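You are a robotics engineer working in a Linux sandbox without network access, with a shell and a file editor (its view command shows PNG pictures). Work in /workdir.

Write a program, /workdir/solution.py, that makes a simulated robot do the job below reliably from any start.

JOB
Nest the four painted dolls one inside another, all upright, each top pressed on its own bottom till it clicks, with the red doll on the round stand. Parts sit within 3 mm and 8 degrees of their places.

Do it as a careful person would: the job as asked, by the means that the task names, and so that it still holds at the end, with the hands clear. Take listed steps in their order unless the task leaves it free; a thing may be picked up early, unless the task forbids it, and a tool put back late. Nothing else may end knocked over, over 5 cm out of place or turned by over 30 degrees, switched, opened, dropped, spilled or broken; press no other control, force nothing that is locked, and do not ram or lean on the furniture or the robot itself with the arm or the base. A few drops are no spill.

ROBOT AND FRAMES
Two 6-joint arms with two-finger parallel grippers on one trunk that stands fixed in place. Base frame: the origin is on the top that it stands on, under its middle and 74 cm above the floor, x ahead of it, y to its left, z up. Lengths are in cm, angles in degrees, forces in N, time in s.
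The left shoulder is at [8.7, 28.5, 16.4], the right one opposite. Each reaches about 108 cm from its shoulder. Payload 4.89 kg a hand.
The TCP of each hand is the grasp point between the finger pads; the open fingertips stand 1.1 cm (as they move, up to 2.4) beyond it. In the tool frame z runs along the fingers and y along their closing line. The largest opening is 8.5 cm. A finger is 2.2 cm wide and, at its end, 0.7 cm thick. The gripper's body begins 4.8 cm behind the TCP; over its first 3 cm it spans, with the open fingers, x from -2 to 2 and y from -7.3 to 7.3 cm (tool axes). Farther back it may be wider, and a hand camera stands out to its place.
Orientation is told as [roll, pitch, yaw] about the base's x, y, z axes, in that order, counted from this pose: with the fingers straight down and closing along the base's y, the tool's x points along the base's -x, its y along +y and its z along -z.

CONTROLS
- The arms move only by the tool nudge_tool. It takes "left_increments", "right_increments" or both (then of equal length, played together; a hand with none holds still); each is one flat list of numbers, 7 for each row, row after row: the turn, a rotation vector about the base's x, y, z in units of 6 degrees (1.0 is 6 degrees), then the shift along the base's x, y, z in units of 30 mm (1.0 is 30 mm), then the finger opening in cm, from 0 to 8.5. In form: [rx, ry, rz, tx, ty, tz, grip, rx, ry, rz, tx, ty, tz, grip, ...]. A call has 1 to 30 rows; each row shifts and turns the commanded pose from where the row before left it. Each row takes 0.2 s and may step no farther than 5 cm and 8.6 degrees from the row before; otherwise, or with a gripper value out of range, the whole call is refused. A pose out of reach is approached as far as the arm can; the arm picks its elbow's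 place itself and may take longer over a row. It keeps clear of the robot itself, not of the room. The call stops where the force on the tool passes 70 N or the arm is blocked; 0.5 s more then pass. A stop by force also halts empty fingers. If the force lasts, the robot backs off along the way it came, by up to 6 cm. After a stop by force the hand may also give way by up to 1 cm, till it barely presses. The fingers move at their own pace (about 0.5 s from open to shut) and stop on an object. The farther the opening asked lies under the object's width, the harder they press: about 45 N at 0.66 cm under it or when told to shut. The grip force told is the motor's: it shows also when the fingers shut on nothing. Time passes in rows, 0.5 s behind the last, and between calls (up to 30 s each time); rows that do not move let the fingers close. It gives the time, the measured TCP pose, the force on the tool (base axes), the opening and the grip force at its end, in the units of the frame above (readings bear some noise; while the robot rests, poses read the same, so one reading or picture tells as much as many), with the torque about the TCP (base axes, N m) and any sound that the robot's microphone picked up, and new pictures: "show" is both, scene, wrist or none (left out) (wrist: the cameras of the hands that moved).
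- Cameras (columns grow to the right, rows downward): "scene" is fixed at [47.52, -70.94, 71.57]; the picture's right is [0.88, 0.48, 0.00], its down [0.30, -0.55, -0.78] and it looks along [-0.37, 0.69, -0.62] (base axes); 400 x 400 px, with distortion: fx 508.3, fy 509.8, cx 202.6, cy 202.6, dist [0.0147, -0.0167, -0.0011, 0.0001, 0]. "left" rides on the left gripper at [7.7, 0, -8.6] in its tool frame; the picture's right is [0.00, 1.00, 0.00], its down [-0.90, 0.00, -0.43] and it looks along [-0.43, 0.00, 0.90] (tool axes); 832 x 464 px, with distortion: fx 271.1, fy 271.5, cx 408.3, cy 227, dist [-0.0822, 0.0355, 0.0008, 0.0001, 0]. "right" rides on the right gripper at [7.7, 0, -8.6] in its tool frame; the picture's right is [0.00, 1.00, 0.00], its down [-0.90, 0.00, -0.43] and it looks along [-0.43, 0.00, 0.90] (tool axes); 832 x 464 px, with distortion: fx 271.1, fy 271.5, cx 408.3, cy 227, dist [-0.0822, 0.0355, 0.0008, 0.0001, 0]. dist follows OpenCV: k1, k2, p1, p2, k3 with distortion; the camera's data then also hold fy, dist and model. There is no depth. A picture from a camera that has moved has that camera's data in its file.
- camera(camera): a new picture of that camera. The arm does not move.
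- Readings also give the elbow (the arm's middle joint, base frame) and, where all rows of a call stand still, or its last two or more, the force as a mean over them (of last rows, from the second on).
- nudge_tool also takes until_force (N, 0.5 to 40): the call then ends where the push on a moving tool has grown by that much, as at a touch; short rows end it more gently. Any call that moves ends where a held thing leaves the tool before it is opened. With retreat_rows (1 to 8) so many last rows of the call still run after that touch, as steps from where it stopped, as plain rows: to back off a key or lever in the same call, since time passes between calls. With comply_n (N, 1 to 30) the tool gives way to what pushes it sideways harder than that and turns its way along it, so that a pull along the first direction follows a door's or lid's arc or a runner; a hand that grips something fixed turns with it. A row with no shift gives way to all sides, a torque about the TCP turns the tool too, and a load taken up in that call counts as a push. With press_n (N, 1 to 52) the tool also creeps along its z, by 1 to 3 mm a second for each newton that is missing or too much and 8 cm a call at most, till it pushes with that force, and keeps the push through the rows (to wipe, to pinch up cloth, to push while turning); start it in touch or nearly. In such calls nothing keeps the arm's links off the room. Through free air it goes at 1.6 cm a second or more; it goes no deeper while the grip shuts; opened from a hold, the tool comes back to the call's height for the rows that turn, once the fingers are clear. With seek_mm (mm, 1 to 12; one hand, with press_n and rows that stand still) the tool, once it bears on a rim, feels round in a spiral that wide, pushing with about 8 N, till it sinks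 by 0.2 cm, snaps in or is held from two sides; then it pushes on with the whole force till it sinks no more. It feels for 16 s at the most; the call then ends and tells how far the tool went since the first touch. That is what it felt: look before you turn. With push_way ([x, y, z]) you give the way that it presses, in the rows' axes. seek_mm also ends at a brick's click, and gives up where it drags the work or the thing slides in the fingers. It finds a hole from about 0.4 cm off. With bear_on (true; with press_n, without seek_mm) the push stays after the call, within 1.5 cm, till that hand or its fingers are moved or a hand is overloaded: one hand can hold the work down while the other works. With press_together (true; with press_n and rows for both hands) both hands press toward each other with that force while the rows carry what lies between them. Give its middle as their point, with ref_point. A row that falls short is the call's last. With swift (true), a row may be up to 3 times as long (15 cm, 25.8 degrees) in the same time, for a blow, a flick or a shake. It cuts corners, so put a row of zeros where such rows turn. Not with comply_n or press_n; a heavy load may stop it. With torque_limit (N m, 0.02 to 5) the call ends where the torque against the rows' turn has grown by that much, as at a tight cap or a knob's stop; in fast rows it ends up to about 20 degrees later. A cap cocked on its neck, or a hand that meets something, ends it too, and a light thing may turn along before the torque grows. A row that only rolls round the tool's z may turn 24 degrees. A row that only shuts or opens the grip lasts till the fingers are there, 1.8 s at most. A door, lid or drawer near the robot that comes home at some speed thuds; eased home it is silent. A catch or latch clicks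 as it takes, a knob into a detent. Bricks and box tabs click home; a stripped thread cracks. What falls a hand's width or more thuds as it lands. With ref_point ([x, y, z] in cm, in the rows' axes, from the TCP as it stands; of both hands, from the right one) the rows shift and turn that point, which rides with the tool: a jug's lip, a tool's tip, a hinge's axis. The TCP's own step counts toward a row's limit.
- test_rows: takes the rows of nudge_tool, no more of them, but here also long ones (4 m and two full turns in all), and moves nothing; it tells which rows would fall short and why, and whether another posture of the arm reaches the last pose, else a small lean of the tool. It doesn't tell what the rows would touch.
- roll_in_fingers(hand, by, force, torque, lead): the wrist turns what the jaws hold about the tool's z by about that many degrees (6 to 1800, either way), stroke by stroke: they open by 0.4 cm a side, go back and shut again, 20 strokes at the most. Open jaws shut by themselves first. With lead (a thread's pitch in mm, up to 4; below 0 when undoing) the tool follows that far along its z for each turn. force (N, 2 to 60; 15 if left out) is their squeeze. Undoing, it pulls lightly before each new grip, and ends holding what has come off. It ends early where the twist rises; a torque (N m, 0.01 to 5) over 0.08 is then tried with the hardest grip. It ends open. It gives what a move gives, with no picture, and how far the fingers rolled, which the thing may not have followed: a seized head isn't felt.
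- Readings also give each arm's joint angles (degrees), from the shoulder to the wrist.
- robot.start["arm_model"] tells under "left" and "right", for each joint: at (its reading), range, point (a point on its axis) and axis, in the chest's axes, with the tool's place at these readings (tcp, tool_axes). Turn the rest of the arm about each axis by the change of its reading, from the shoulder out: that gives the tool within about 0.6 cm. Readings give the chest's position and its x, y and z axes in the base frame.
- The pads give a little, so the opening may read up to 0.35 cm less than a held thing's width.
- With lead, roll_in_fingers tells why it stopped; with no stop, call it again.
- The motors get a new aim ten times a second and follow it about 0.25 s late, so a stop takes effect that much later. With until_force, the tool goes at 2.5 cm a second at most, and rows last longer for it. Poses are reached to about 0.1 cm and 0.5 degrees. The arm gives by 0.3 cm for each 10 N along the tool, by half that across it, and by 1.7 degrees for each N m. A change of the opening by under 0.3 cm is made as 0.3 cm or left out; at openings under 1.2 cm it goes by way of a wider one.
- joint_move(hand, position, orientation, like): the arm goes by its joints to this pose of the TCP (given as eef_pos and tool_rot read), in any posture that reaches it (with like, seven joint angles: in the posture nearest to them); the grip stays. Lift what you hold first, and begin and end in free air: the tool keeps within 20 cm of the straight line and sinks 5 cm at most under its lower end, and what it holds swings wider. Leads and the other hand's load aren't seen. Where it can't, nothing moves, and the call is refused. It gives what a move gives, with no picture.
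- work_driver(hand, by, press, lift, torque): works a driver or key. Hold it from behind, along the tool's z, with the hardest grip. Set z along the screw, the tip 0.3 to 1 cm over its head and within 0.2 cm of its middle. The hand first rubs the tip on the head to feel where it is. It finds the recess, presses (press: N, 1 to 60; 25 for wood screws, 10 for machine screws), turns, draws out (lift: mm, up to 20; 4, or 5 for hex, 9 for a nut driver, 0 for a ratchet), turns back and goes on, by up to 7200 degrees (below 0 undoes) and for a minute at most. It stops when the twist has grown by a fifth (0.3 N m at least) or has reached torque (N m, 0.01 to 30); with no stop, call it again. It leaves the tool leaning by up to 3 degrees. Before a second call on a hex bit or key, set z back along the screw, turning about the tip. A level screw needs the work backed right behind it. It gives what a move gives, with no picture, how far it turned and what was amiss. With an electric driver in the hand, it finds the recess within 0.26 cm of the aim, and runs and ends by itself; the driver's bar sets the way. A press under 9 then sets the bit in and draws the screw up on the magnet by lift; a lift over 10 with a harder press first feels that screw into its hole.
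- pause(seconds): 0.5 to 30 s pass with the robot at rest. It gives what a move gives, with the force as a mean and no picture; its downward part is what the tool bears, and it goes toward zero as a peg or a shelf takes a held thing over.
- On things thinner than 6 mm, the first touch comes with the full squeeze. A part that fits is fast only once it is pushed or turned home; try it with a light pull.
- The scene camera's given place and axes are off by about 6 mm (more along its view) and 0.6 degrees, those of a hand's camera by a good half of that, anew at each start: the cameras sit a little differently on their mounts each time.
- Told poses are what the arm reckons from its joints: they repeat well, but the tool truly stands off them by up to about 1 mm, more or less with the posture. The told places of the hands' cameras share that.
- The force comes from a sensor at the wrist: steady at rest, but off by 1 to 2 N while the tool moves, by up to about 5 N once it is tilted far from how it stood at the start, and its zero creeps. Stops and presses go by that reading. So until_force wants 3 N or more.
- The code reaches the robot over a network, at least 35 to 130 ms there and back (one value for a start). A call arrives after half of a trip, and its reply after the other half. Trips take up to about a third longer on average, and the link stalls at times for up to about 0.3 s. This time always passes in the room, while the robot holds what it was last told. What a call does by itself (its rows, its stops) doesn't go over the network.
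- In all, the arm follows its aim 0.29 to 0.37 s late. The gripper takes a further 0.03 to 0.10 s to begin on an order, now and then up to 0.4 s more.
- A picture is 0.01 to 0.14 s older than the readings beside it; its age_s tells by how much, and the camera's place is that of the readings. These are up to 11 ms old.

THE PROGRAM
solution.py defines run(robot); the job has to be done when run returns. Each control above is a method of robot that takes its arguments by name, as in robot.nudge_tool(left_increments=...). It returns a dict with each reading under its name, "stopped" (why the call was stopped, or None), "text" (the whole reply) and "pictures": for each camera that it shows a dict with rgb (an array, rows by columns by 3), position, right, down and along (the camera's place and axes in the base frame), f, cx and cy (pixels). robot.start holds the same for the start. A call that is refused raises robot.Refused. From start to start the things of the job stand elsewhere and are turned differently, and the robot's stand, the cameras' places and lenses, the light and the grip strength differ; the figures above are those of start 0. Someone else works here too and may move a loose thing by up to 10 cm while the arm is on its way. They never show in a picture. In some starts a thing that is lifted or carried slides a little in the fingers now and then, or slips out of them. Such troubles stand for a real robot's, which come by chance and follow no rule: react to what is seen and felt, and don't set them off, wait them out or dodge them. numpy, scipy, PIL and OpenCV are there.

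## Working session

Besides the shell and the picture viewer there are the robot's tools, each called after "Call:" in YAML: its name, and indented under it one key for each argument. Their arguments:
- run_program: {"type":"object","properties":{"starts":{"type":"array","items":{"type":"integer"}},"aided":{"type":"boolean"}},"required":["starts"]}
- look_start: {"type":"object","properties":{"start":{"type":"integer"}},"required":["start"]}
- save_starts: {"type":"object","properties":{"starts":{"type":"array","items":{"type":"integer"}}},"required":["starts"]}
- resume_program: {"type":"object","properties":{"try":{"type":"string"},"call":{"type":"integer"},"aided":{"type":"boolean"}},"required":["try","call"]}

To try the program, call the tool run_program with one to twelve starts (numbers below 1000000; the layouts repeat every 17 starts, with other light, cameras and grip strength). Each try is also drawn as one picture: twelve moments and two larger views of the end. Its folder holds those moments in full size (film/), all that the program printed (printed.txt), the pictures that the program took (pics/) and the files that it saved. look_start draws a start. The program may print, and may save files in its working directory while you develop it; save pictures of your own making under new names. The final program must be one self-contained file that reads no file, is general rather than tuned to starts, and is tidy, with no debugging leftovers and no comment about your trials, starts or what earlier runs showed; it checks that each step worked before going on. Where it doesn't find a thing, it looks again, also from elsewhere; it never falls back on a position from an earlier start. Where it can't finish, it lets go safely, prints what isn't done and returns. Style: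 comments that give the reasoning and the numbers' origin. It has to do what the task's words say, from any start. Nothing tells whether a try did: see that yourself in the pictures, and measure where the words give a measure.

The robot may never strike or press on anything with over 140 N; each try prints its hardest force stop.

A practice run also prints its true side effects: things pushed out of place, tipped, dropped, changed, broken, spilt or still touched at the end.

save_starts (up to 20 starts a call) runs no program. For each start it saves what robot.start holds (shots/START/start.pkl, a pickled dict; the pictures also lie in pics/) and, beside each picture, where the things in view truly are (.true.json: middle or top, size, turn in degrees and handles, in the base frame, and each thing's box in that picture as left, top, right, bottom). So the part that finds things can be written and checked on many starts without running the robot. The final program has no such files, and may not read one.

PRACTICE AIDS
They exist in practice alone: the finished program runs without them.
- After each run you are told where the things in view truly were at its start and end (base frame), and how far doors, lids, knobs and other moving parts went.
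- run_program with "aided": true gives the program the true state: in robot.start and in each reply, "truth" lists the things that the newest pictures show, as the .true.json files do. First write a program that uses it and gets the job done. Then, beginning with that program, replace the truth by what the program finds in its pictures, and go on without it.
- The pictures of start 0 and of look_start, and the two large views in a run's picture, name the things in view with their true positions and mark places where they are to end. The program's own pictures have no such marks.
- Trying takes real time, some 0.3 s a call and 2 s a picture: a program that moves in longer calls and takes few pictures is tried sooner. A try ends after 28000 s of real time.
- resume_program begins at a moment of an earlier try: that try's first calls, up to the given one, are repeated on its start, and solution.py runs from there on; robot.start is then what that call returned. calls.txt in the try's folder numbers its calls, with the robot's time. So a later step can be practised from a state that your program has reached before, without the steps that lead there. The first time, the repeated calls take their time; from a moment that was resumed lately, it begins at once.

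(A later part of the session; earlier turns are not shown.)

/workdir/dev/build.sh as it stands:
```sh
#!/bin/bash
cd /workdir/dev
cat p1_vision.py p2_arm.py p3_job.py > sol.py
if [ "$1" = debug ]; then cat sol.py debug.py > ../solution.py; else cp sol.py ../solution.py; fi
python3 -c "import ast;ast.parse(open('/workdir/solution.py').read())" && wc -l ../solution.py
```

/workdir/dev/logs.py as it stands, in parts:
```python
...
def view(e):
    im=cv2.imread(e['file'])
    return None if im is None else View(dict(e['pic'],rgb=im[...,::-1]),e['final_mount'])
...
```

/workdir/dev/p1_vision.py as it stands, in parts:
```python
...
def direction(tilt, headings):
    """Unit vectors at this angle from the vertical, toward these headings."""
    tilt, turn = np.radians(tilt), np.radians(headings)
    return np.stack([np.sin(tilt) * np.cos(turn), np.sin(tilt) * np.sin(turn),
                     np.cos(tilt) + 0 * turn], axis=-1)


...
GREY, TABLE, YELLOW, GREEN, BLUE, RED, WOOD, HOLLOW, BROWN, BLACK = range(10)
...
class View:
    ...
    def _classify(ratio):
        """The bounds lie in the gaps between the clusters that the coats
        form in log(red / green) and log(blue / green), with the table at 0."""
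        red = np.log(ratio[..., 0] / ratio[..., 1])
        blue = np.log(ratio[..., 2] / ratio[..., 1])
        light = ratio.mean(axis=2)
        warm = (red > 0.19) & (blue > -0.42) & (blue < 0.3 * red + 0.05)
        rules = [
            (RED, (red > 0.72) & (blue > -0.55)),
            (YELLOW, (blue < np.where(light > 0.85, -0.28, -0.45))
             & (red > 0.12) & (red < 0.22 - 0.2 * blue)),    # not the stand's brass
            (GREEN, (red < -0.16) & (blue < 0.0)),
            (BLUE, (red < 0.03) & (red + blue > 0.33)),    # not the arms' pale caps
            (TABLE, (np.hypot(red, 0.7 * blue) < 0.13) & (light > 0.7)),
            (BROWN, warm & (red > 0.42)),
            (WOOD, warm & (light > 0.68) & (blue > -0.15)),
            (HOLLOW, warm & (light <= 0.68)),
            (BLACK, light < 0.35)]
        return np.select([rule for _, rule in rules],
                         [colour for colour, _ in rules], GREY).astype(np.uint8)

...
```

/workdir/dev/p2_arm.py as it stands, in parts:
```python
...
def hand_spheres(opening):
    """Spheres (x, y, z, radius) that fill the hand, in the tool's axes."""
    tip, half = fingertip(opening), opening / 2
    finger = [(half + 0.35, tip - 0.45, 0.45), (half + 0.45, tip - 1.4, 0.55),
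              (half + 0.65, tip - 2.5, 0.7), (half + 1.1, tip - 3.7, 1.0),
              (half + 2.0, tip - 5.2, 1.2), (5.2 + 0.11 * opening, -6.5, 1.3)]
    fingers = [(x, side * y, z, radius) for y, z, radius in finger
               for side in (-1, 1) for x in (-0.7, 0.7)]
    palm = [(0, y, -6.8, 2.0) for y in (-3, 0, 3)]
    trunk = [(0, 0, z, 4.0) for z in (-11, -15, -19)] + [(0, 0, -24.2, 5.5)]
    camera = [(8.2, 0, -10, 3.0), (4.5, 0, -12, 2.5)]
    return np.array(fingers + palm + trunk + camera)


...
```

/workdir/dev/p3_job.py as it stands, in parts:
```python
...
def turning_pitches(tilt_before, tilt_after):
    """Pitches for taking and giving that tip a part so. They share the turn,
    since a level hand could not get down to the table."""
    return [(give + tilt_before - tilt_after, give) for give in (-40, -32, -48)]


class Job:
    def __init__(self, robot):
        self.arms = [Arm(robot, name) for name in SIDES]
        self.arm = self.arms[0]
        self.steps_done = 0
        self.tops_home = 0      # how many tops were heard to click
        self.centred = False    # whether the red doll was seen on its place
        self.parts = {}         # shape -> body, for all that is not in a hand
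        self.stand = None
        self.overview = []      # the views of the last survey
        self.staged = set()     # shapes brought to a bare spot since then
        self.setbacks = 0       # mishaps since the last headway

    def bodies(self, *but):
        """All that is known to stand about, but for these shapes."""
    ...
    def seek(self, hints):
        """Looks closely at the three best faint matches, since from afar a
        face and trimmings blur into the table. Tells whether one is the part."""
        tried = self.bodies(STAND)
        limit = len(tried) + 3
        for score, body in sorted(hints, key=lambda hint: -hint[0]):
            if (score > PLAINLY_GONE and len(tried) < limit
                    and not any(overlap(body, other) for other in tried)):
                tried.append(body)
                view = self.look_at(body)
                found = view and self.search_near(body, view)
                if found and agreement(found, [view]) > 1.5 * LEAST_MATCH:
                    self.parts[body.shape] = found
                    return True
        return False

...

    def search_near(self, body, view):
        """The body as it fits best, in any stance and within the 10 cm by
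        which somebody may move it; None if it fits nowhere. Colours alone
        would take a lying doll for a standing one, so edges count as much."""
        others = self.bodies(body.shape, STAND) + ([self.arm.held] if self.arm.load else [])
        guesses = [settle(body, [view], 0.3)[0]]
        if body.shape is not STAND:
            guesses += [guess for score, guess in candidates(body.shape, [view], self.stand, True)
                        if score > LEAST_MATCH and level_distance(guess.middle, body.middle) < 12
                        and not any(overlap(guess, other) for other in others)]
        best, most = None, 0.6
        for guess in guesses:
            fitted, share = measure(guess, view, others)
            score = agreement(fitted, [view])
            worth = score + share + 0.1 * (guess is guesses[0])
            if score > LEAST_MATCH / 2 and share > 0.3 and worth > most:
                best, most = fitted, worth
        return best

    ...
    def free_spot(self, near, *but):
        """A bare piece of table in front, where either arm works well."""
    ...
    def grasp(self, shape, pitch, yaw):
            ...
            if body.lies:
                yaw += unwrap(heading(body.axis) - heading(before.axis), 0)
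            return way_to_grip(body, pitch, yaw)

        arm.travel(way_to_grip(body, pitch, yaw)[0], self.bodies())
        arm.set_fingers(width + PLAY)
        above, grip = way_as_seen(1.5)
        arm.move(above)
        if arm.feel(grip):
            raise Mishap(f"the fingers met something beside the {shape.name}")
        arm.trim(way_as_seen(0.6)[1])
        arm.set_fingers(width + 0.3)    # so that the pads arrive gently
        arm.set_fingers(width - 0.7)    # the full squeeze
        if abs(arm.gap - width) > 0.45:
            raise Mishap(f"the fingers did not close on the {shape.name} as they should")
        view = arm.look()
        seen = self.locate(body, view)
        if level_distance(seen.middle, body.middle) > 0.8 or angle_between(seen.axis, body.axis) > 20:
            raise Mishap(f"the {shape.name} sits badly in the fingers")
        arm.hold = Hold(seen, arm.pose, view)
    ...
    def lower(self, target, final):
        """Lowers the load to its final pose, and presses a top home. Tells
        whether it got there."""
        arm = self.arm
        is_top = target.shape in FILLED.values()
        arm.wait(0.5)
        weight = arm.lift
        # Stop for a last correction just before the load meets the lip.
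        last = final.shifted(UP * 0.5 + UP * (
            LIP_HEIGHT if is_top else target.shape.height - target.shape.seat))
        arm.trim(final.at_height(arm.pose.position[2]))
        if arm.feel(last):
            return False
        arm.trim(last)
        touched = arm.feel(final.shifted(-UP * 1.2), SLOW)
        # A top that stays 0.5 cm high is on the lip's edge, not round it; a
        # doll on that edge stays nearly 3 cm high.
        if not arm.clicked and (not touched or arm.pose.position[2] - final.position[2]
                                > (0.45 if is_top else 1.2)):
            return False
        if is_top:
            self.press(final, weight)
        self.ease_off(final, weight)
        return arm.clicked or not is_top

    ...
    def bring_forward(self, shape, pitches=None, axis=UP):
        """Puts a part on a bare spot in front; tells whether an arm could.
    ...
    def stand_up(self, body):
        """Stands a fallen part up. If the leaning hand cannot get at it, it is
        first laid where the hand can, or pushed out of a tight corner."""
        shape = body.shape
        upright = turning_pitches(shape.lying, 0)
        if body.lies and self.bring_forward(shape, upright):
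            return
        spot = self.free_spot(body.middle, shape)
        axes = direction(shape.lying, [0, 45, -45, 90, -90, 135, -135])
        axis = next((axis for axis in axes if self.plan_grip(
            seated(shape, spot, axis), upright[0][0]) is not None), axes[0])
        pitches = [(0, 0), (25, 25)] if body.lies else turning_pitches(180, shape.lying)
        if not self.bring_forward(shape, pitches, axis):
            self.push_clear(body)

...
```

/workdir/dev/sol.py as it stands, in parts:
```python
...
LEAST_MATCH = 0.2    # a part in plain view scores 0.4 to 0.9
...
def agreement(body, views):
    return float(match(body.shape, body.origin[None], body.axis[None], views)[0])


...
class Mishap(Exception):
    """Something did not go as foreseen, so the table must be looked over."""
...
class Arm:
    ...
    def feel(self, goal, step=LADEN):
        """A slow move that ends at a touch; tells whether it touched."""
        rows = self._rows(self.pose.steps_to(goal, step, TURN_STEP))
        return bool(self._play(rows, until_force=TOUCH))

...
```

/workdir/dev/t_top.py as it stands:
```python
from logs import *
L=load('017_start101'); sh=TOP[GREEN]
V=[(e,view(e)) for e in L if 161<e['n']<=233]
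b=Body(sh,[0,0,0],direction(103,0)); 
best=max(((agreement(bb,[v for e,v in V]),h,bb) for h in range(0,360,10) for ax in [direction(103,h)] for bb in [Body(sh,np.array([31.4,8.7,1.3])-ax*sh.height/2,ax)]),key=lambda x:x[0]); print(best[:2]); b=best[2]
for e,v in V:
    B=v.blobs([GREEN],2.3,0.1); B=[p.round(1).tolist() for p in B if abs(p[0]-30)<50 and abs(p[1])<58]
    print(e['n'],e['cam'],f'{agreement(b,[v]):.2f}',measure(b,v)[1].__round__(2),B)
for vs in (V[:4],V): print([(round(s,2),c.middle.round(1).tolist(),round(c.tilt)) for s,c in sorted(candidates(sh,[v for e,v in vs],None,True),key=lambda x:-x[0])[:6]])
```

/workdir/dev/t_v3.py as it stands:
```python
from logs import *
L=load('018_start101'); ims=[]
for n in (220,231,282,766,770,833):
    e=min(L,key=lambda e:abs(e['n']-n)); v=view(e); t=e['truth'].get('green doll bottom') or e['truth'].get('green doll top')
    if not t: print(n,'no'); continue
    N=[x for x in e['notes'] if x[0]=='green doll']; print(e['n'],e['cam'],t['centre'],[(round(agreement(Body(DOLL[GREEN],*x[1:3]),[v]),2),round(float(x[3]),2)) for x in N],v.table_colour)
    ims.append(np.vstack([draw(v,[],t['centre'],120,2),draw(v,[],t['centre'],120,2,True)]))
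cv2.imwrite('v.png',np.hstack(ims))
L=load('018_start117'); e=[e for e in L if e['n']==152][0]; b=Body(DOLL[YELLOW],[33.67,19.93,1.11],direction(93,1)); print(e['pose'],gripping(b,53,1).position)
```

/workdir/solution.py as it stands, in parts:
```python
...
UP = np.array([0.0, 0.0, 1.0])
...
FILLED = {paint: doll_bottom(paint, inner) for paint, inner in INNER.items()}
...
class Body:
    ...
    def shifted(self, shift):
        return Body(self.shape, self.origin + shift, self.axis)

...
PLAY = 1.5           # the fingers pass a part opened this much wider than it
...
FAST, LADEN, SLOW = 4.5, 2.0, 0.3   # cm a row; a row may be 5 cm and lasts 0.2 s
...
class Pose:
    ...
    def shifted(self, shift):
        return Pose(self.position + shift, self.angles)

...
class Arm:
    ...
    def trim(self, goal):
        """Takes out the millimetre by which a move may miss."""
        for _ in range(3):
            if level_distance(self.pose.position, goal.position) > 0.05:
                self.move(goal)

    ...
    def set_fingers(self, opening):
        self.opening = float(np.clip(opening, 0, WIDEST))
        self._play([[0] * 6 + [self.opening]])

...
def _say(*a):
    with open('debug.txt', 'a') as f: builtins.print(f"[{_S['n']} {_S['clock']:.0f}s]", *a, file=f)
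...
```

View /workdir/dev/v.png

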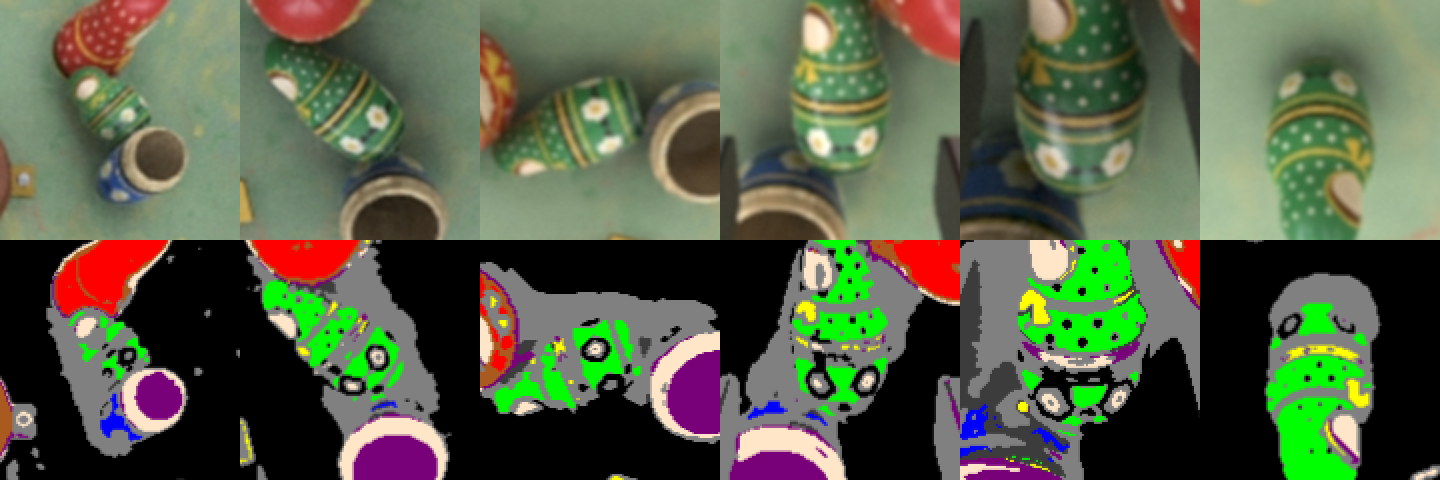

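```bash
cd /workdir/dev; python3 - <<'E'
import re
p=open('p1_vision.py').read()
p=p.replace('''        warm = (red > 0.19) & (blue > -0.42) & (blue < 0.3 * red + 0.05)
''','''        warm = (red > 0.19) & (blue > -0.42) & (blue < 0.3 * red + 0.05)
        # White dots on paint can blur to the table's colour, but only in specks.
        table = (np.hypot(red, 0.7 * blue) < 0.13) & (light > 0.7)
        open_table = cv2.morphologyEx(table.astype(np.uint8), cv2.MORPH_OPEN, np.ones((5, 5))) > 0
''')
p=p.replace('''            (TABLE, (np.hypot(red, 0.7 * blue) < 0.13) & (light > 0.7)),
''','''            (TABLE, open_table),
''')
open('p1_vision.py','w').write(p)
p=open('p2_arm.py').read()
p=p.replace('''    trunk = [(0, 0, z, 4.0) for z in (-11, -15, -19)] + [(0, 0, -24.2, 5.5)]
''','''    # Behind the palm the hand steps out to a radius of 5.4 cm, found by touch.
    step = [(x, y, -8.7, 1.0) for x, y, _ in 4.5 * direction(90, np.arange(0, 360, 20))]
    trunk = [(0, 0, z, 5.5) for z in (-13, -16.5, -20, -24.2)]
''').replace("fingers + palm + trunk + camera","fingers + palm + step + trunk + camera")
open('p2_arm.py','w').write(p)
E
./build.sh debug; export OMP_NUM_THREADS=1; python3 t_top.py 2>&1 | cut -c1-260; python3 t_v3.py | cut -c1-250; time python3 t_score.py late 2>&1 | cut -c1-250 | tail -40
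```

```text
1737 ../solution.py
(0.23845347393357902, 340)
170 left 0.19 0.48 [[15.7, -1.3, 2.3], [16.6, -2.3, 2.3], [30.5, 8.2, 2.3], [31.0, 10.2, 2.3], [33.2, 8.3, 2.3]]
175 left -0.04 0.83 [[30.9, 8.1, 2.3]]
184 right 0.43 0.85 [[16.0, -4.4, 2.3], [16.7, -3.1, 2.3], [31.3, 7.8, 2.3]]
189 right 0.00 0.0 []
194 right 0.45 0.86 []
199 right 0.57 0.64 [[31.3, 7.4, 2.3]]
204 right 0.33 0.87 [[-13.9, 36.7, 2.3], [30.9, 7.8, 2.3]]
209 right 0.00 0.0 [[15.9, -4.8, 2.3]]
218 left 0.23 0.56 [[31.4, 10.2, 2.3], [33.7, 8.3, 2.3]]
223 left 0.21 0.5 [[16.1, -0.6, 2.3], [32.0, 10.5, 2.3]]
228 left 0.16 0.86 [[30.8, 7.9, 2.3]]
233 left -0.13 0.6 [[31.3, 10.4, 2.3], [15.6, -0.7, 2.3]]
[(0.14, [31.2, 8.7, 1.9], 0), (0.07, [30.5, 8.5, 1.2], 103), (0.05, [30.5, 8.7, 1.2], 103), (0.04, [30.5, 8.5, 1.2], 103)]
[(0.23, [31.5, 8.6, 1.2], 103), (0.22, [31.4, 8.6, 1.2], 103), (0.15, [31.3, 8.5, 1.2], 103), (0.14, [31.0, 8.7, 1.9], 0), (0.14, [31.0, 8.8, 1.9], 0), (0.06, [31.3, 8.6, 1.2], 103)]
220 right [21.4, 13.2, 1.7] [] [142.54 167.37 139.4 ]
231 right [21.4, 13.2, 1.7] [(0.32, 0.75), (0.26, 0.36), (0.32, 0.75), (0.34, 0.38), (0.34, 0.76), (0.18, 0.36), (0.05, 0.54), (0.14, 0.51), (0.07, 0.44)] [127.96 150.13 124.52]
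282 left [21.4, 13.2, 1.7] [(0.31, 0.74), (0.2, 0.33), (0.26, 0.33), (0.27, 0.32), (0.26, 0.43), (0.31, 0.74), (0.25, 0.36), (0.31, 0.72), (0.27, 0.48), (0.31, 0.72), (0.31, 0.44)] [148.5  165.46 132.03]
766 left [21.4, 13.2, 1.7] [(0.29, 0.66), (0.22, 0.35), (0.31, 0.35), (0.29, 0.66), (0.26, 0.36), (0.17, 0.35), (0.27, 0.35), (0.32, 0.34), (0.21, 0.4)] [151.31 170.06 135.04]
770 left [21.4, 13.2, 1.7] [(0.38, 0.34), (0.37, 0.16), (0.34, 0.33), (0.32, 0.34), (0.25, 0.29), (0.35, 0.14), (0.21, 0.34), (0.1, 0.38), (0.35, 0.27)] [130.12 146.91 115.67]
833 left [36.0, 11.9, 1.6] [(0.47, 0.69), (0.46, 0.67), (0.14, 0.36), (0.22, 0.34), (0.46, 0.68), (0.36, 0.45), (0.14, 0.32), (0.54, 0.72)] [168.33 189.36 152.64]
(array([36.85, 20.05,  8.06]), array([ 0.1, 52.9,  1.1])) [36.73 19.98  2.62]
010_start1 232 stage 3: (bb 0.43@[24, -18] t85) bbw=0.43 bt=0.86 rb=0.61 rt=0.56 | W {1: -0.38, 2: 0.22, 3: 1.65, 4: 0.16} 10s 0s
010_start10 166 stage 1: (yd 0.32@[42, 2] t0) (gb 0.39@[51, 25] t85) gbw=0.38[!0.27@[51, 25] t90] gt=0.58L[!0.51@[51, 25] t0] bb=0.52[!0.41@[41, -22] t85] bt=0.84 rb=0.52 rt=0.70 | W {0: 1.68, 1: 2.34, 2: 1.81} 13s 0s
010_start3 149 stage 0: yd=0.49L[!0.30@[33, -12] t0] gb=0.42[!0.32@[32, 17] t85] (gbw 0.25@[32, 17] t90) gt=0.53 bb=0.58 bt=0.76 rb=0.47 rt=0.59 | W {0: 2.44, 1: 1.33} 10s 0s
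010_start4 306 stage 4: (bb 0.38@[33, 38] t85) bd=0.73 (bt 0.49@[32, 38] t103) rb=0.56[!0.42@[36, 26] t85] rt=0.79 | W {2: 0.04, 3: 0.64, 4: 1.48, 5: -0.01} 7s 0s
010_start4 553 stage 4: (bb 0.37@[46, 20] t85) bd=0.56 (bt 0.42@[47, 20] t103) rb=0.57 rt=0.68 | W {2: -0.13, 3: 0.47, 4: 1.21, 5: -0.12} 6s 0s
010_start4 1075 stage 4: (bb 0.36@[46, 18] t85) bd=0.56 (bt 0.36@[46, 18] t103) rb=0.60 rt=0.79 | W {2: -0.06, 3: 0.54, 4: 1.35, 5: -0.01} 6s 0s
010_start5 522 stage 0: yd=0.84[!0.32@[25, -21] t93] gb=0.41 gt=0.53 bb=0.55[!0.42@[38, -18] t85] bt=0.75 rb=0.56 rt=0.65 | W {0: 2.89, 1: 1.44} 9s 0s
010_start6 151 stage 0: yd=0.84[!0.31@[26, 18] t93] gb=0.54 gt=0.73 bb=0.60 bt=0.71 rb=0.57 rt=0.54[!0.40@[20, 36] t103] | W {0: 3.14, 1: 2.17} 11s 0s
010_start6 247 stage 0: yd=0.90L[!0.63@[26, 9] t0] gb=0.50 gt=0.64 bb=0.57 bt=0.71 rb=0.57 rt=0.55 | W {0: 3.04, 1: 1.43} 10s 0s
010_start7 275 stage 1: (yd 0.31@[15, -7] t0) (gb 0.58@[8, -28] t85) gbw=0.47[!0.40@[8, -29] t90] (gd 0.47@[9, -28] t0) gt=0.90 bb=0.64 bt=0.88 rb=0.56 rt=0.61 | W {0: 2.11, 1: 2.87, 2: 2.17} 10s 0s
013_start10 331 stage 0: yd=0.78[!0.22@[27, 0] t93] gb=0.56 gt=0.68 bb=0.43L[!0.45@[41, -22] t85] bt=0.84 rb=0.52 rt=0.60 | W {0: 3.01, 1: 1.47} 11s 0s
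013_start4 346 stage 0: yd=0.55L[!0.34@[44, -12] t0] gb=0.54 gt=0.71 bb=0.61 bt=0.71 rb=0.59 rt=0.78 | W {0: 3.1, 1: 1.81} 11s 0s
013_start6 397 stage 0: yd=0.80[!0.49@[5, 11] t93] gb=0.53 gt=0.64 bb=0.54L bt=0.70 rb=0.57 rt=0.60 | W {0: 2.98, 1: 2.05} 9s 0s
real	1m8.013s
user	2m8.443s
sys	0m0.185s
```

```bash
cd /workdir/dev; python3 - <<'E'
p=open('p3_job.py').read()
def rep(a,b):
    global p
    assert p.count(a)==1,a
    p=p.replace(a,b)
rep('''                found = view and self.search_near(body, view)
                if found and agreement(found, [view]) > 1.5 * LEAST_MATCH:
''','''                found = view and self.search_near(body, view, least=0.85)
                if found:
''')
rep('''    def search_near(self, body, view):
        """The body as it fits best, in any stance and within the 10 cm by
        which somebody may move it; None if it fits nowhere. Colours alone
        would take a lying doll for a standing one, so edges count as much."""
''','''    def search_near(self, body, view, least=0.5):
        """The body as it fits best, in any stance and within the 10 cm by
        which somebody may move it; None if it fits nowhere. Colours alone
        would take a lying doll for a standing one, so edges count as much:
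        the two add up to 1 or more in plain view. Where it was last seen is
        kept unless something else fits clearly better."""
''')
rep('''        best, most = None, 0.6
''','''        best, most = None, 0.0
''')
rep('''            worth = score + share + 0.1 * (guess is guesses[0])
            if score > LEAST_MATCH / 2 and share > 0.3 and worth > most:
''','''            worth = score + share + 0.25 * (guess is guesses[0])
            if score > LEAST_MATCH / 2 and share > max(0.3, least - score) and worth > most:
''')
rep('''        self.setbacks = 0       # mishaps since the last headway
''','''        self.setbacks = 0       # mishaps since the last headway
        self.blocked = None     # the shape on the way to which the hand met something
''')
rep('''        if arm.feel(grip):
            raise Mishap(f"the fingers met something beside the {shape.name}")
''','''        if arm.feel(grip):
            self.blocked = shape
            raise Mishap(f"the hand met something beside the {shape.name}")
''')
rep('''        shape = body.shape
        upright = turning_pitches(shape.lying, 0)
        if body.lies and self.bring_forward(shape, upright):
            return
        spot = self.free_spot(body.middle, shape)
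        axes = direction(shape.lying, [0, 45, -45, 90, -90, 135, -135])
''','''        shape, blocked, self.blocked = body.shape, self.blocked, None
        upright = turning_pitches(shape.lying, 0)
        if body.lies and shape is not blocked and self.bring_forward(shape, upright):
            return
        spot = self.free_spot(body.middle, shape)
        axes = direction(shape.lying, np.roll([0, 45, -45, 90, -90, 135, -135], -self.setbacks))
''')
open('p3_job.py','w').write(p)
E
./build.sh debug
```

```text
1741 ../solution.py
```

Call:
run_program:
  starts: [116,117,101,123,124,125,126,127,128,129,130,131]
  aided: true

```text
start 116: the program ran to its end; ended at 427 s after 521 calls; force stops 0; side effects: none; picture: runs/021_start116/film.png
truly, at the start (base frame, cm): red doll bottom middle [12.4, -2.8, 2.7], turned 27.0 degrees; blue doll bottom middle [32.2, -12.7, 2.2], turned 172.0 degrees; green doll bottom middle [5.3, -25.0, 1.6], turned 170.0 degrees; little yellow doll middle [36.9, -5.4, 2.0], turned -110.0 degrees; green doll top middle [30.2, 14.1, 1.9], turned 156.0 degrees; blue doll top middle [22.6, -9.9, 2.7], turned 4.0 degrees; red doll top middle [24.4, 35.7, 3.4], turned -139.0 degrees
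truly, at the end (base frame, cm): red doll bottom middle [30.4, 0.0, 4.3], turned 28.0 degrees; red doll top middle [30.4, 0.0, 10.0], turned -147.0 degrees
521 The dolls are nested and on the stand.;

start 117: the program ran to its end; ended at 535 s after 574 calls; force stops 0; side effects: none; picture: runs/021_start117/film.png
truly, at the start (base frame, cm): red doll bottom middle [38.4, -7.8, 2.7], turned 125.0 degrees; blue doll bottom middle [46.1, 18.2, 2.2], turned 163.0 degrees; green doll bottom middle [31.4, -17.2, 1.6], turned -117.0 degrees; little yellow doll middle [40.2, 20.2, 2.0], turned 135.0 degrees; green doll top middle [23.1, 36.1, 1.9], turned -152.0 degrees; blue doll top middle [13.8, -21.3, 2.7], turned 54.0 degrees; red doll top middle [13.1, 9.5, 3.4], turned -107.0 degrees
truly, at the end (base frame, cm): red doll bottom middle [30.5, 5.0, 4.3], turned 123.0 degrees; blue doll bottom middle [30.6, 4.9, 4.2], turned 167.0 degrees; blue doll top middle [30.6, 4.9, 8.5], turned 55.0 degrees; red doll top middle [30.5, 5.0, 10.0], turned -106.0 degrees
429 blue doll slipped; 574 The dolls are nested and on the stand.;

start 101: the program ran to its end; ended at 521 s after 504 calls; force stops 0; side effects: none; picture: runs/021_start101/film.png
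truly, at the start (base frame, cm): red doll bottom middle [36.6, -4.2, 2.7], turned -14.0 degrees; blue doll bottom middle [25.5, 14.0, 2.2], turned 27.0 degrees; green doll bottom middle [14.4, -2.9, 1.6], turned -146.0 degrees; little yellow doll middle [21.1, -6.3, 2.0], turned 141.0 degrees; green doll top middle [41.2, 4.6, 1.9], turned -129.0 degrees; blue doll top middle [27.1, -14.4, 2.7], turned 148.0 degrees; red doll top middle [15.0, 12.0, 3.4], turned 134.0 degrees
truly, at the end (base frame, cm): red doll bottom middle [25.6, -0.1, 4.3], turned -21.0 degrees; red doll top middle [25.6, -0.1, 10.0], turned 147.0 degrees
303 red top slipped; 359 red top slipped; 504 The dolls are nested and on the stand.;

start 123: the program ran to its end; ended at 385 s after 365 calls; force stops 0; side effects: none; picture: runs/021_start123/film.png
truly, at the start (base frame, cm): red doll bottom middle [13.4, -15.7, 2.7], turned -62.0 degrees; blue doll bottom middle [32.8, 36.8, 2.2], turned -170.0 degrees; green doll bottom middle [23.6, 18.5, 1.6], turned 180.0 degrees; little yellow doll middle [16.7, 3.6, 2.0], turned 153.0 degrees; green doll top middle [43.0, 2.0, 1.9], turned -146.0 degrees; blue doll top middle [29.9, -1.4, 2.7], turned -113.0 degrees; red doll top middle [35.8, 26.5, 3.4], turned 171.0 degrees
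truly, at the end (base frame, cm): red doll bottom middle [32.2, 10.3, 4.3], turned -65.0 degrees; red doll top middle [32.2, 10.3, 10.0], turned 164.0 degrees; paint brush middle [28.3, 65.1, 0.6], turned 120.0 degrees
365 The dolls are nested and on the stand.;

start 124: the program ran to its end; ended at 511 s after 509 calls; force stops 0; side effects: none; picture: runs/021_start124/film.png
truly, at the start (base frame, cm): red doll bottom middle [19.5, -11.6, 2.7], turned -12.0 degrees; blue doll bottom middle [32.6, -11.1, 2.2], turned -109.0 degrees; green doll bottom middle [46.1, -28.5, 1.6], turned -81.0 degrees; little yellow doll middle [16.9, -25.4, 2.0], turned -65.0 degrees; green doll top middle [42.4, 27.8, 1.9], turned 19.0 degrees; blue doll top middle [38.1, -18.8, 2.7], turned 70.0 degrees; red doll top middle [29.8, 19.6, 3.4], turned -13.0 degrees
truly, at the end (base frame, cm): red doll bottom middle [25.5, 0.0, 4.3], turned -19.0 degrees; red doll top middle [25.5, 0.0, 10.0], turned -24.0 degrees
321 blue top slipped; 509 The dolls are nested and on the stand.;

start 125: the program ran to its end; ended at 600 s after 628 calls; force stops 0; side effects: none; picture: runs/021_start125/film.png
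truly, at the start (base frame, cm): red doll bottom middle [25.3, -12.4, 2.7], turned 63.0 degrees; blue doll bottom middle [40.2, 11.2, 2.2], turned -147.0 degrees; green doll bottom middle [10.9, 0.7, 1.6], turned -34.0 degrees; little yellow doll middle [5.1, 11.5, 2.0], turned 53.0 degrees; green doll top middle [33.0, -2.9, 1.9], turned -24.0 degrees; blue doll top middle [10.5, -23.7, 2.7], turned 179.0 degrees; red doll top middle [19.7, 36.7, 3.4], turned -1.0 degrees
truly, at the end (base frame, cm): red doll bottom middle [20.5, 5.0, 4.3], turned 51.0 degrees; red doll top middle [20.5, 5.0, 10.0], turned -20.0 degrees
240 blue top slipped; 628 The dolls are nested and on the stand.;

start 126: the program ran to its end; ended at 449 s after 476 calls; force stops 0; side effects: none; picture: runs/021_start126/film.png
truly, at the start (base frame, cm): red doll bottom middle [34.3, 26.1, 2.7], turned -29.0 degrees; blue doll bottom middle [19.2, 10.6, 2.2], turned 68.0 degrees; green doll bottom middle [15.7, -6.4, 1.6], turned -98.0 degrees; little yellow doll middle [31.7, 6.4, 2.0], turned 106.0 degrees; green doll top middle [8.3, -28.9, 1.9], turned -49.0 degrees; blue doll top middle [24.9, 22.6, 2.7], turned -151.0 degrees; red doll top middle [42.2, -23.2, 3.4], turned -12.0 degrees; paint pot middle [65.0, -50.0, 2.6], turned -90.0 degrees; paint brush middle [66.0, -36.0, 0.6], turned -15.0 degrees
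truly, at the end (base frame, cm): red doll bottom middle [24.6, 0.0, 4.3], turned -37.0 degrees; blue doll bottom middle [24.7, 0.0, 4.2], turned 55.0 degrees; green doll bottom middle [24.7, 0.0, 4.0], turned -103.0 degrees; little yellow doll middle [24.7, 0.1, 4.8], turned 133.0 degrees; green doll top middle [24.7, 0.0, 7.1], turned -58.0 degrees; red doll top middle [24.6, 0.0, 10.0], turned -11.0 degrees
476 The dolls are nested and on the stand.;

start 127: the program ran to its end; ended at 476 s after 416 calls; force stops 0; side effects: none; picture: runs/021_start127/film.png
truly, at the start (base frame, cm): red doll bottom middle [38.1, 8.0, 2.7], turned -127.0 degrees; blue doll bottom middle [50.5, 5.2, 2.2], turned -75.0 degrees; green doll bottom middle [29.9, -20.2, 1.6], turned 16.0 degrees; little yellow doll middle [16.7, 0.7, 2.0], turned 16.0 degrees; green doll top middle [39.1, 24.8, 1.9], turned -27.0 degrees; blue doll top middle [11.5, -10.8, 2.7], turned 123.0 degrees; red doll top middle [28.3, 21.7, 3.4], turned 73.0 degrees
truly, at the end (base frame, cm): red doll bottom middle [25.1, 3.2, 4.3], turned -120.0 degrees; blue doll bottom middle [25.2, 3.3, 4.2], turned -58.0 degrees; blue doll top middle [25.2, 3.3, 8.5], turned 153.0 degrees; red doll top middle [25.1, 3.2, 10.0], turned 85.0 degrees; paint pot middle [31.8, 67.2, 2.6], turned 45.0 degrees; paint brush middle [21.2, 58.0, 0.6], turned 120.0 degrees
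235 blue top slipped; 416 The dolls are nested and on the stand.;

start 128: the program ran to its end; ended at 619 s after 657 calls; force stops 0; side effects: none; picture: runs/021_start128/film.png
truly, at the start (base frame, cm): red doll bottom middle [39.7, -10.0, 2.7], turned 98.0 degrees; blue doll bottom middle [19.0, 5.3, 2.2], turned 11.0 degrees; green doll bottom middle [15.4, -24.6, 1.6], turned -170.0 degrees; little yellow doll middle [38.0, 7.2, 2.0], turned 142.0 degrees; green doll top middle [44.7, 8.5, 1.9], turned -75.0 degrees; blue doll top middle [21.7, -7.3, 2.7], turned -52.0 degrees; red doll top middle [19.2, 17.1, 3.4], turned -164.0 degrees
truly, at the end (base frame, cm): red doll bottom middle [30.5, 0.0, 4.3], turned 99.0 degrees; red doll top middle [30.5, 0.0, 10.0], turned -174.0 degrees
363 blue doll slipped; 504 blue doll slipped; 657 The dolls are nested and on the stand.;

start 129: the program ran to its end; ended at 373 s after 360 calls; force stops 0; side effects: none; picture: runs/021_start129/film.png
truly, at the start (base frame, cm): red doll bottom middle [16.6, -2.0, 2.7], turned -7.0 degrees; blue doll bottom middle [40.4, 19.4, 2.2], turned 106.0 degrees; green doll bottom middle [41.8, 2.3, 1.6], turned -162.0 degrees; little yellow doll middle [26.6, -0.9, 2.0], turned 51.0 degrees; green doll top middle [30.4, 30.5, 1.9], turned 84.0 degrees; blue doll top middle [40.7, -22.8, 2.7], turned 13.0 degrees; red doll top middle [28.3, 21.4, 3.4], turned -54.0 degrees
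truly, at the end (base frame, cm): red doll bottom middle [30.4, 10.1, 4.3], turned -2.0 degrees; red doll top middle [30.4, 10.1, 10.0], turned -53.0 degrees
360 The dolls are nested and on the stand.;

start 130: the program ran to its end; ended at 440 s after 414 calls; force stops 0; side effects: none; picture: runs/021_start130/film.png
truly, at the start (base frame, cm): red doll bottom middle [26.7, 28.7, 2.7], turned -139.0 degrees; blue doll bottom middle [31.0, 41.8, 2.2], turned -89.0 degrees; green doll bottom middle [29.7, -4.7, 1.6], turned 60.0 degrees; little yellow doll middle [25.3, 7.6, 2.0], turned 143.0 degrees; green doll top middle [31.8, 4.1, 1.9], turned 16.0 degrees; blue doll top middle [44.0, -3.0, 2.7], turned -171.0 degrees; red doll top middle [37.4, 24.0, 3.4], turned -123.0 degrees
truly, at the end (base frame, cm): red doll bottom middle [30.4, 15.0, 4.3], turned -145.0 degrees; red doll top middle [30.4, 15.0, 10.0], turned -141.0 degrees
142 green top is not where it was; 414 The dolls are nested and on the stand.;

start 131: the program ran to its end; ended at 410 s after 376 calls; force stops 0; side effects: none; picture: runs/021_start131/film.png
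truly, at the start (base frame, cm): red doll bottom middle [22.8, 9.8, 2.7], turned -94.0 degrees; blue doll bottom middle [29.6, 21.7, 2.2], turned -98.0 degrees; green doll bottom middle [36.8, 14.6, 1.6], turned 37.0 degrees; little yellow doll middle [9.1, -6.0, 2.0], turned -52.0 degrees; green doll top middle [39.8, 21.2, 1.9], turned -72.0 degrees; blue doll top middle [34.4, -20.6, 2.7], turned 166.0 degrees; red doll top middle [44.9, -7.4, 3.4], turned -143.0 degrees
truly, at the end (base frame, cm): red doll bottom middle [30.5, 0.0, 4.3], turned -97.0 degrees; red doll top middle [30.5, 0.0, 10.0], turned -147.0 degrees
110 A part has moved; 376 The dolls are nested and on the stand.;
```

```bash
cd /workdir; for s in 125 130 128 116; do echo == $s; grep -E '\*\*\*|STEP|NOT|Error|lower False|PLAN|stock|centred' runs/021_start$s/debug.txt | cut -c1-150 | head -32; done
```

```text
== 125
[98 108s] stock 0 missing [] [('yellow doll', [5.0, 11.6, 2.0], 0, 0.83), ('green top', [32.8, -2.9, 1.9], 0, 0.74), ('blue top', [10.4, -23.8, 2.7], 
[101 108s] PLAN yellow doll -> green bottom [10.75  0.75  0.  ] left [0. 4. 0.] tests 29
[140 149s] PLAN green top -> green bottom with a doll in it [10.8   0.74  0.  ] left [  0. -14.   0.] tests 35
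[177 185s] PLAN green doll -> blue bottom [40.07 11.08  0.  ] left [  0. -95.   0.] tests 40
[220 231s] PLAN blue top -> blue bottom with a doll in it [40.18 11.26  0.  ] left [  0. -85.   0.] tests 45
[240 253s] *** Trouble: the blue top slipped out of the fingers; looking the table over.
[240 253s] STEP free_hand []
[268 286s] stock 3 missing [] [('red top', [19.6, 36.7, 3.4], 0, 0.59), ('red bottom', [25.3, -12.3, 2.7], 0, 0.58), ('blue top', [10.2, -15.1, 1.7], 
[268 286s] STEP stand_up [('blue top', [10.2, -15.1, 1.7], 103, -173)]
[271 286s] PLAN blue top -> bare table [ 34. -20.   0.] right [ 55. 187. -48.] tests 56
[305 338s]   lower False off [-0.04  0.04  0.75] clicked False gap 3.13
[318 348s]   lower False off [-0.03 -0.02  0.68] clicked False gap 3.13
[331 359s]   lower False off [ 0.04 -0.06  0.6 ] clicked False gap 3.13
[354 376s] PLAN blue top -> blue bottom with a doll in it [40.13 11.12  0.  ] right [ 0. 86.  0.] tests 68
[396 420s] PLAN blue doll -> red bottom [ 25.3  -12.28   0.  ] right [ 0. 75.  0.] tests 73
[466 466s] PLAN red top -> red bottom with a doll in it [ 25.3  -12.36   0.  ] left None tests 109
[466 466s] STEP stage ['red top']
[507 466s] PLAN red top -> bare table [26. 20.  0.] left [45. -6. 45.] tests 150
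[545 509s] PLAN red top -> red bottom with a doll in it [ 25.3  -12.36   0.  ] left [  0. -11.   0.] tests 155
[584 552s] PLAN red doll -> stand [20.49  5.02  0.  ] left [ 0. -7.  0.] tests 160
[620 587s]   centred True seen off [0.05 0.01 1.6 ] stand [20.46  4.96  0.  ] [20.49  5.02  0.  ] true [20.5, 5.0, 4.3]
[628 600s] *** The dolls are nested and on the stand.
== 130
[93 103s] stock 0 missing [] [('yellow doll', [25.2, 7.5, 2.0], 0, 0.82), ('red top', [37.4, 23.8, 3.4], 0, 0.78), ('blue top', [43.9, -3.2, 2.7], 0, 
[95 103s] PLAN yellow doll -> green bottom [29.45 -4.77  0.  ] left [  0. -11.   0.] tests 27
[136 146s] PLAN green top -> green bottom with a doll in it [29.54 -4.69  0.  ] left [  0. -29.   0.] tests 32
[142 150s] *** Trouble: the green top is not where it was; looking the table over.
[142 150s] STEP free_hand []
[170 184s] stock 1 missing [] [('red top', [37.3, 23.8, 3.4], 0, 0.77), ('blue top', [43.8, -3.3, 2.7], 0, 0.73), ('green top', [40.0, 3.8, 1.9], 0, 0
[172 184s] PLAN green top -> green bottom with a doll in it [29.51 -4.8   0.  ] right [ 0. 10.  0.] tests 40
[230 241s] PLAN green doll -> blue bottom [30.94 41.44  0.  ] left [ 0. 81.  0.] tests 63
[267 288s] PLAN blue top -> blue bottom with a doll in it [30.93 41.59  0.  ] left [ 0. 73.  0.] tests 68
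[306 331s] PLAN blue doll -> red bottom [26.75 28.52  0.  ] left [ 0. 61.  0.] tests 73
[340 364s] PLAN red top -> red bottom with a doll in it [26.57 28.58  0.  ] left [ 0. 41.  0.] tests 78
[374 399s] PLAN red doll -> stand [30.44 14.87  0.  ] left [ 0. 30.  0.] tests 83
[410 433s]   centred True seen off [-0.05 -0.03  1.6 ] stand [30.27 14.91  0.  ] [30.44 14.87  0.  ] true [30.4, 15.0, 4.3]
[414 440s] *** The dolls are nested and on the stand.
== 128
[95 100s] stock 0 missing [] [('blue top', [21.8, -7.3, 2.7], 0, 0.86), ('yellow doll', [37.9, 7.3, 2.0], 0, 0.8), ('red top', [19.3, 17.1, 3.4], 0, 0
[133 109s] PLAN yellow doll -> green bottom [ 15.4  -24.46   0.  ] right None tests 60
[133 109s] STEP stage ['green bottom']
[157 109s] PLAN green bottom -> bare table [ 26. -20.   0.] right [25. 10. 25.] tests 84
[191 144s] PLAN yellow doll -> green bottom [ 25.99 -19.96   0.  ] right [ 0. 14.  0.] tests 89
[230 182s] PLAN green top -> green bottom with a doll in it [ 26.02 -19.96   0.  ] right [ 0. 11.  0.] tests 94
[267 217s] PLAN green doll -> blue bottom [19.05  5.26  0.  ] right [ 0. 11.  0.] tests 99
[305 255s] PLAN blue top -> blue bottom with a doll in it [18.96  5.27  0.  ] right [ 0. 55.  0.] tests 104
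[346 293s] PLAN blue doll -> red bottom [ 39.74 -10.14   0.  ] right [ 0. 69.  0.] tests 109
[363 307s] *** Trouble: the blue doll slipped out of the fingers; looking the table over.
[363 307s] STEP free_hand []
[391 341s] stock 4 missing [] [('red top', [19.1, 17.0, 3.4], 0, 0.8), ('red bottom', [39.6, -10.1, 2.7], 0, 0.6), ('blue doll', [11.2, 8.1, 2.2], 93,
[391 341s] STEP stand_up [('blue doll', [11.2, 8.1, 2.2], 93, 164)]
[401 353s] PLAN blue doll -> bare table [30. 14.  0.] right None tests 124
[404 353s] PLAN blue doll -> bare table [30. 14.  0.] right [  0. 164.   0.] tests 127
[443 400s] STEP stand_up [('blue doll', [30.1, 13.9, 2.2], 93, 45)]
[445 400s] PLAN blue doll -> bare table [30. 14.  0.] right [ 53.  45. -40.] tests 133
[483 437s] PLAN blue doll -> red bottom [ 39.64 -10.15   0.  ] right [ 0. 44.  0.] tests 138
[504 456s] *** Trouble: the blue doll slipped out of the fingers; looking the table over.
[504 456s] STEP free_hand []
[532 487s] stock 4 missing [] [('red top', [19.2, 17.1, 3.4], 0, 0.79), ('blue doll', [29.5, 13.3, 4.6], 0, 0.77), ('red bottom', [39.7, -10.2, 2.7], 
[534 487s] PLAN blue doll -> red bottom [ 39.66 -10.16   0.  ] left [ 0. 80.  0.] tests 148
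[575 536s] PLAN red top -> red bottom with a doll in it [ 39.71 -10.01   0.  ] left [ 0. 96.  0.] tests 153
[616 578s] PLAN red doll -> stand [30.48 -0.02  0.  ] left [ 0. 85.  0.] tests 158
[653 612s]   centred True seen off [0.02 0.03 1.6 ] stand [30.53 -0.02  0.  ] [30.48 -0.02  0.  ] true [30.5, 0.0, 4.3]
[657 619s] *** The dolls are nested and on the stand.
== 116
[95 99s] stock 0 missing [] [('blue top', [22.7, -9.8, 2.7], 0, 0.83), ('red top', [24.4, 35.6, 3.4], 0, 0.82), ('green top', [30.2, 14.0, 1.9], 0, 0.
[97 99s] PLAN yellow doll -> green bottom [  5.29 -24.77   0.  ] left [  0. -13.   0.] tests 27
[134 138s] PLAN green top -> green bottom with a doll in it [  5.27 -24.98   0.  ] left [  0. -18.   0.] tests 33
[175 180s] PLAN green doll -> blue bottom [ 32.17 -12.72   0.  ] left [ 0. -9.  0.] tests 39
[211 217s] PLAN blue top -> blue bottom with a doll in it [ 32.22 -12.74   0.  ] left [  0. -28.   0.] tests 44
[248 252s] PLAN blue doll -> red bottom [12.5  -2.76  0.  ] left [  0. -42.   0.] tests 49
[322 304s] PLAN red top -> red bottom with a doll in it [12.43 -2.86  0.  ] right None tests 86
[322 304s] STEP stage ['red top']
[408 304s] PLAN red top -> bare table [26. 20.  0.] left [25. 14. 25.] tests 172
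[443 343s] PLAN red top -> red bottom with a doll in it [12.43 -2.86  0.  ] left [0. 9. 0.] tests 177
[482 382s] PLAN red doll -> stand [30.55 -0.03  0.  ] left [  0. -95.   0.] tests 182
[517 418s]   centred True seen off [-0.06 -0.02  1.6 ] stand [30.53  0.01  0.  ] [30.55 -0.03  0.  ] true [30.4, 0.0, 4.3]
[521 427s] *** The dolls are nested and on the stand.
```

```bash
cd /workdir; sed -n '/\[268 /,/\[354 /p' runs/021_start125/debug.txt | cut -c1-170 | head -40; sed -n '/\[136 /,/\[170 /p' runs/021_start130/debug.txt | cut -c1-170 | head
```

```text
[268 286s] stock 3 missing [] [('red top', [19.6, 36.7, 3.4], 0, 0.59), ('red bottom', [25.3, -12.3, 2.7], 0, 0.58), ('blue top', [10.2, -15.1, 1.7], 103, 0.42), ('blue b
[268 286s] STEP stand_up [('blue top', [10.2, -15.1, 1.7], 103, -173)]
[271 286s] PLAN blue top -> bare table [ 34. -20.   0.] right [ 55. 187. -48.] tests 56
[282 312s]   locate blue top [ 13.41 -14.79   2.33] tilt 103 s 0.77 q 0.96 err [ 0.13  0.05 -0.07] ttilt 103
[286 318s]   locate blue top [ 13.35 -14.8    2.33] tilt 103 s 0.70 q 0.93 err [ 0.07  0.03 -0.07] ttilt 103
[292 324s]   locate blue top [ 13.59 -14.74   2.33] tilt 103 s 0.75 q 0.60 err [-0.03 -0.29 -0.07] ttilt 103
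[300 334s]   load [ 33.91 -20.02   1.47] slide 0.05 like 0.70 tilt 0 gap 3.13 err [ 0.02 -0.22  0.34] ttilt 10
[303 336s]   load [ 34.01 -20.02   1.47] slide 0.05 like 0.70 tilt 0 gap 3.13 err [ 0.02 -0.22  0.34] ttilt 10
[305 338s]   lower False off [-0.04  0.04  0.75] clicked False gap 3.13
[312 343s]   load [ 33.97 -20.01   1.46] slide 0.05 like 0.67 tilt 0 gap 3.13 err [-0.04 -0.21  0.33] ttilt 10
[315 345s]   load [ 34.07 -20.01   1.56] slide 0.05 like 0.68 tilt 0 gap 3.13 err [-0.04 -0.21  0.33] ttilt 10
[318 348s]   lower False off [-0.03 -0.02  0.68] clicked False gap 3.13
[325 353s]   load [ 34.   -19.97   1.46] slide 0.10 like 0.69 tilt 0 gap 3.13 err [-0.19 -0.18  0.33] ttilt 9
[328 355s]   load [ 33.93 -19.99   1.54] slide 0.10 like 0.70 tilt 0 gap 3.13 err [-0.17 -0.18  0.31] ttilt 9
[331 359s]   lower False off [ 0.04 -0.06  0.6 ] clicked False gap 3.13
[338 364s]   load [ 33.94 -20.07   1.5 ] slide 0.10 like 0.71 tilt 0 gap 3.13 err [-0.16 -0.16  0.37] ttilt 9
[341 366s]   load [ 34.01 -19.91   1.49] slide 0.10 like 0.71 tilt 0 gap 3.13 err [-0.19 -0.1   0.36] ttilt 9
[348 373s]   push -0.1
[348 373s]   lower True off [-0.07  0.1   0.49] clicked False gap 3.15
[352 376s]   locate blue top [ 34.01 -19.9    0.  ] tilt 0 s 0.77 q 0.89 err [ 0.01 -0.   -0.03] ttilt 0
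[354 376s] PLAN blue top -> blue bottom with a doll in it [40.13 11.12  0.  ] right [ 0. 86.  0.] tests 68
[136 146s] PLAN green top -> green bottom with a doll in it [29.54 -4.69  0.  ] left [  0. -29.   0.] tests 32
[142 150s] *** Trouble: the green top is not where it was; looking the table over.
[142 150s] STEP free_hand []
[170 184s] stock 1 missing [] [('red top', [37.3, 23.8, 3.4], 0, 0.77), ('blue top', [43.8, -3.3, 2.7], 0, 0.73), ('green top', [40.0, 3.8, 1.9], 0, 0.66), ('blue bottom'
```

```bash
cd /workdir/dev; python3 - <<'E'
p=open('p3_job.py').read()
def rep(a,b):
    global p
    assert p.count(a)==1,a
    p=p.replace(a,b)
rep('''        if arm.feel(last):
            return False
        arm.trim(last)
        touched = arm.feel(final.shifted(-UP * 1.2), SLOW)
''','''        touched = arm.feel(last)
        if not touched:
            arm.trim(last)
            touched = arm.feel(final.shifted(-UP * 1.2), SLOW)
''')
open('p3_job.py','w').write(p)
E
cat > scen_a.py <<'E'

# ---- scenario: every top is first let go just over its place, unpressed
_seen = set(); _lower = Job.lower
def _lower_a(self, target, final):
    arm = self.arm
    if target.shape in FILLED.values() and target.shape not in _seen:
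        _seen.add(target.shape)
        k = int(abs(arm.robot.start['pictures']['scene']['position'][0]) * 1000 + len(_seen)) % 3
        off = [(0, 0, 0.6), (0.3, 0, 1.5), (0, 0.6, 3.0)][k]
        _say('STEP scenario drop', off)
        arm.feel(final.shifted(np.array(off)))
        arm.load = None; arm.set_fingers(arm.width + PLAY)
        raise Mishap('test drop')
    return _lower(self, target, final)
Job.lower = _lower_a
E
./build.sh debug; cat scen_a.py >> ../solution.py
```

```text
1741 ../solution.py
```

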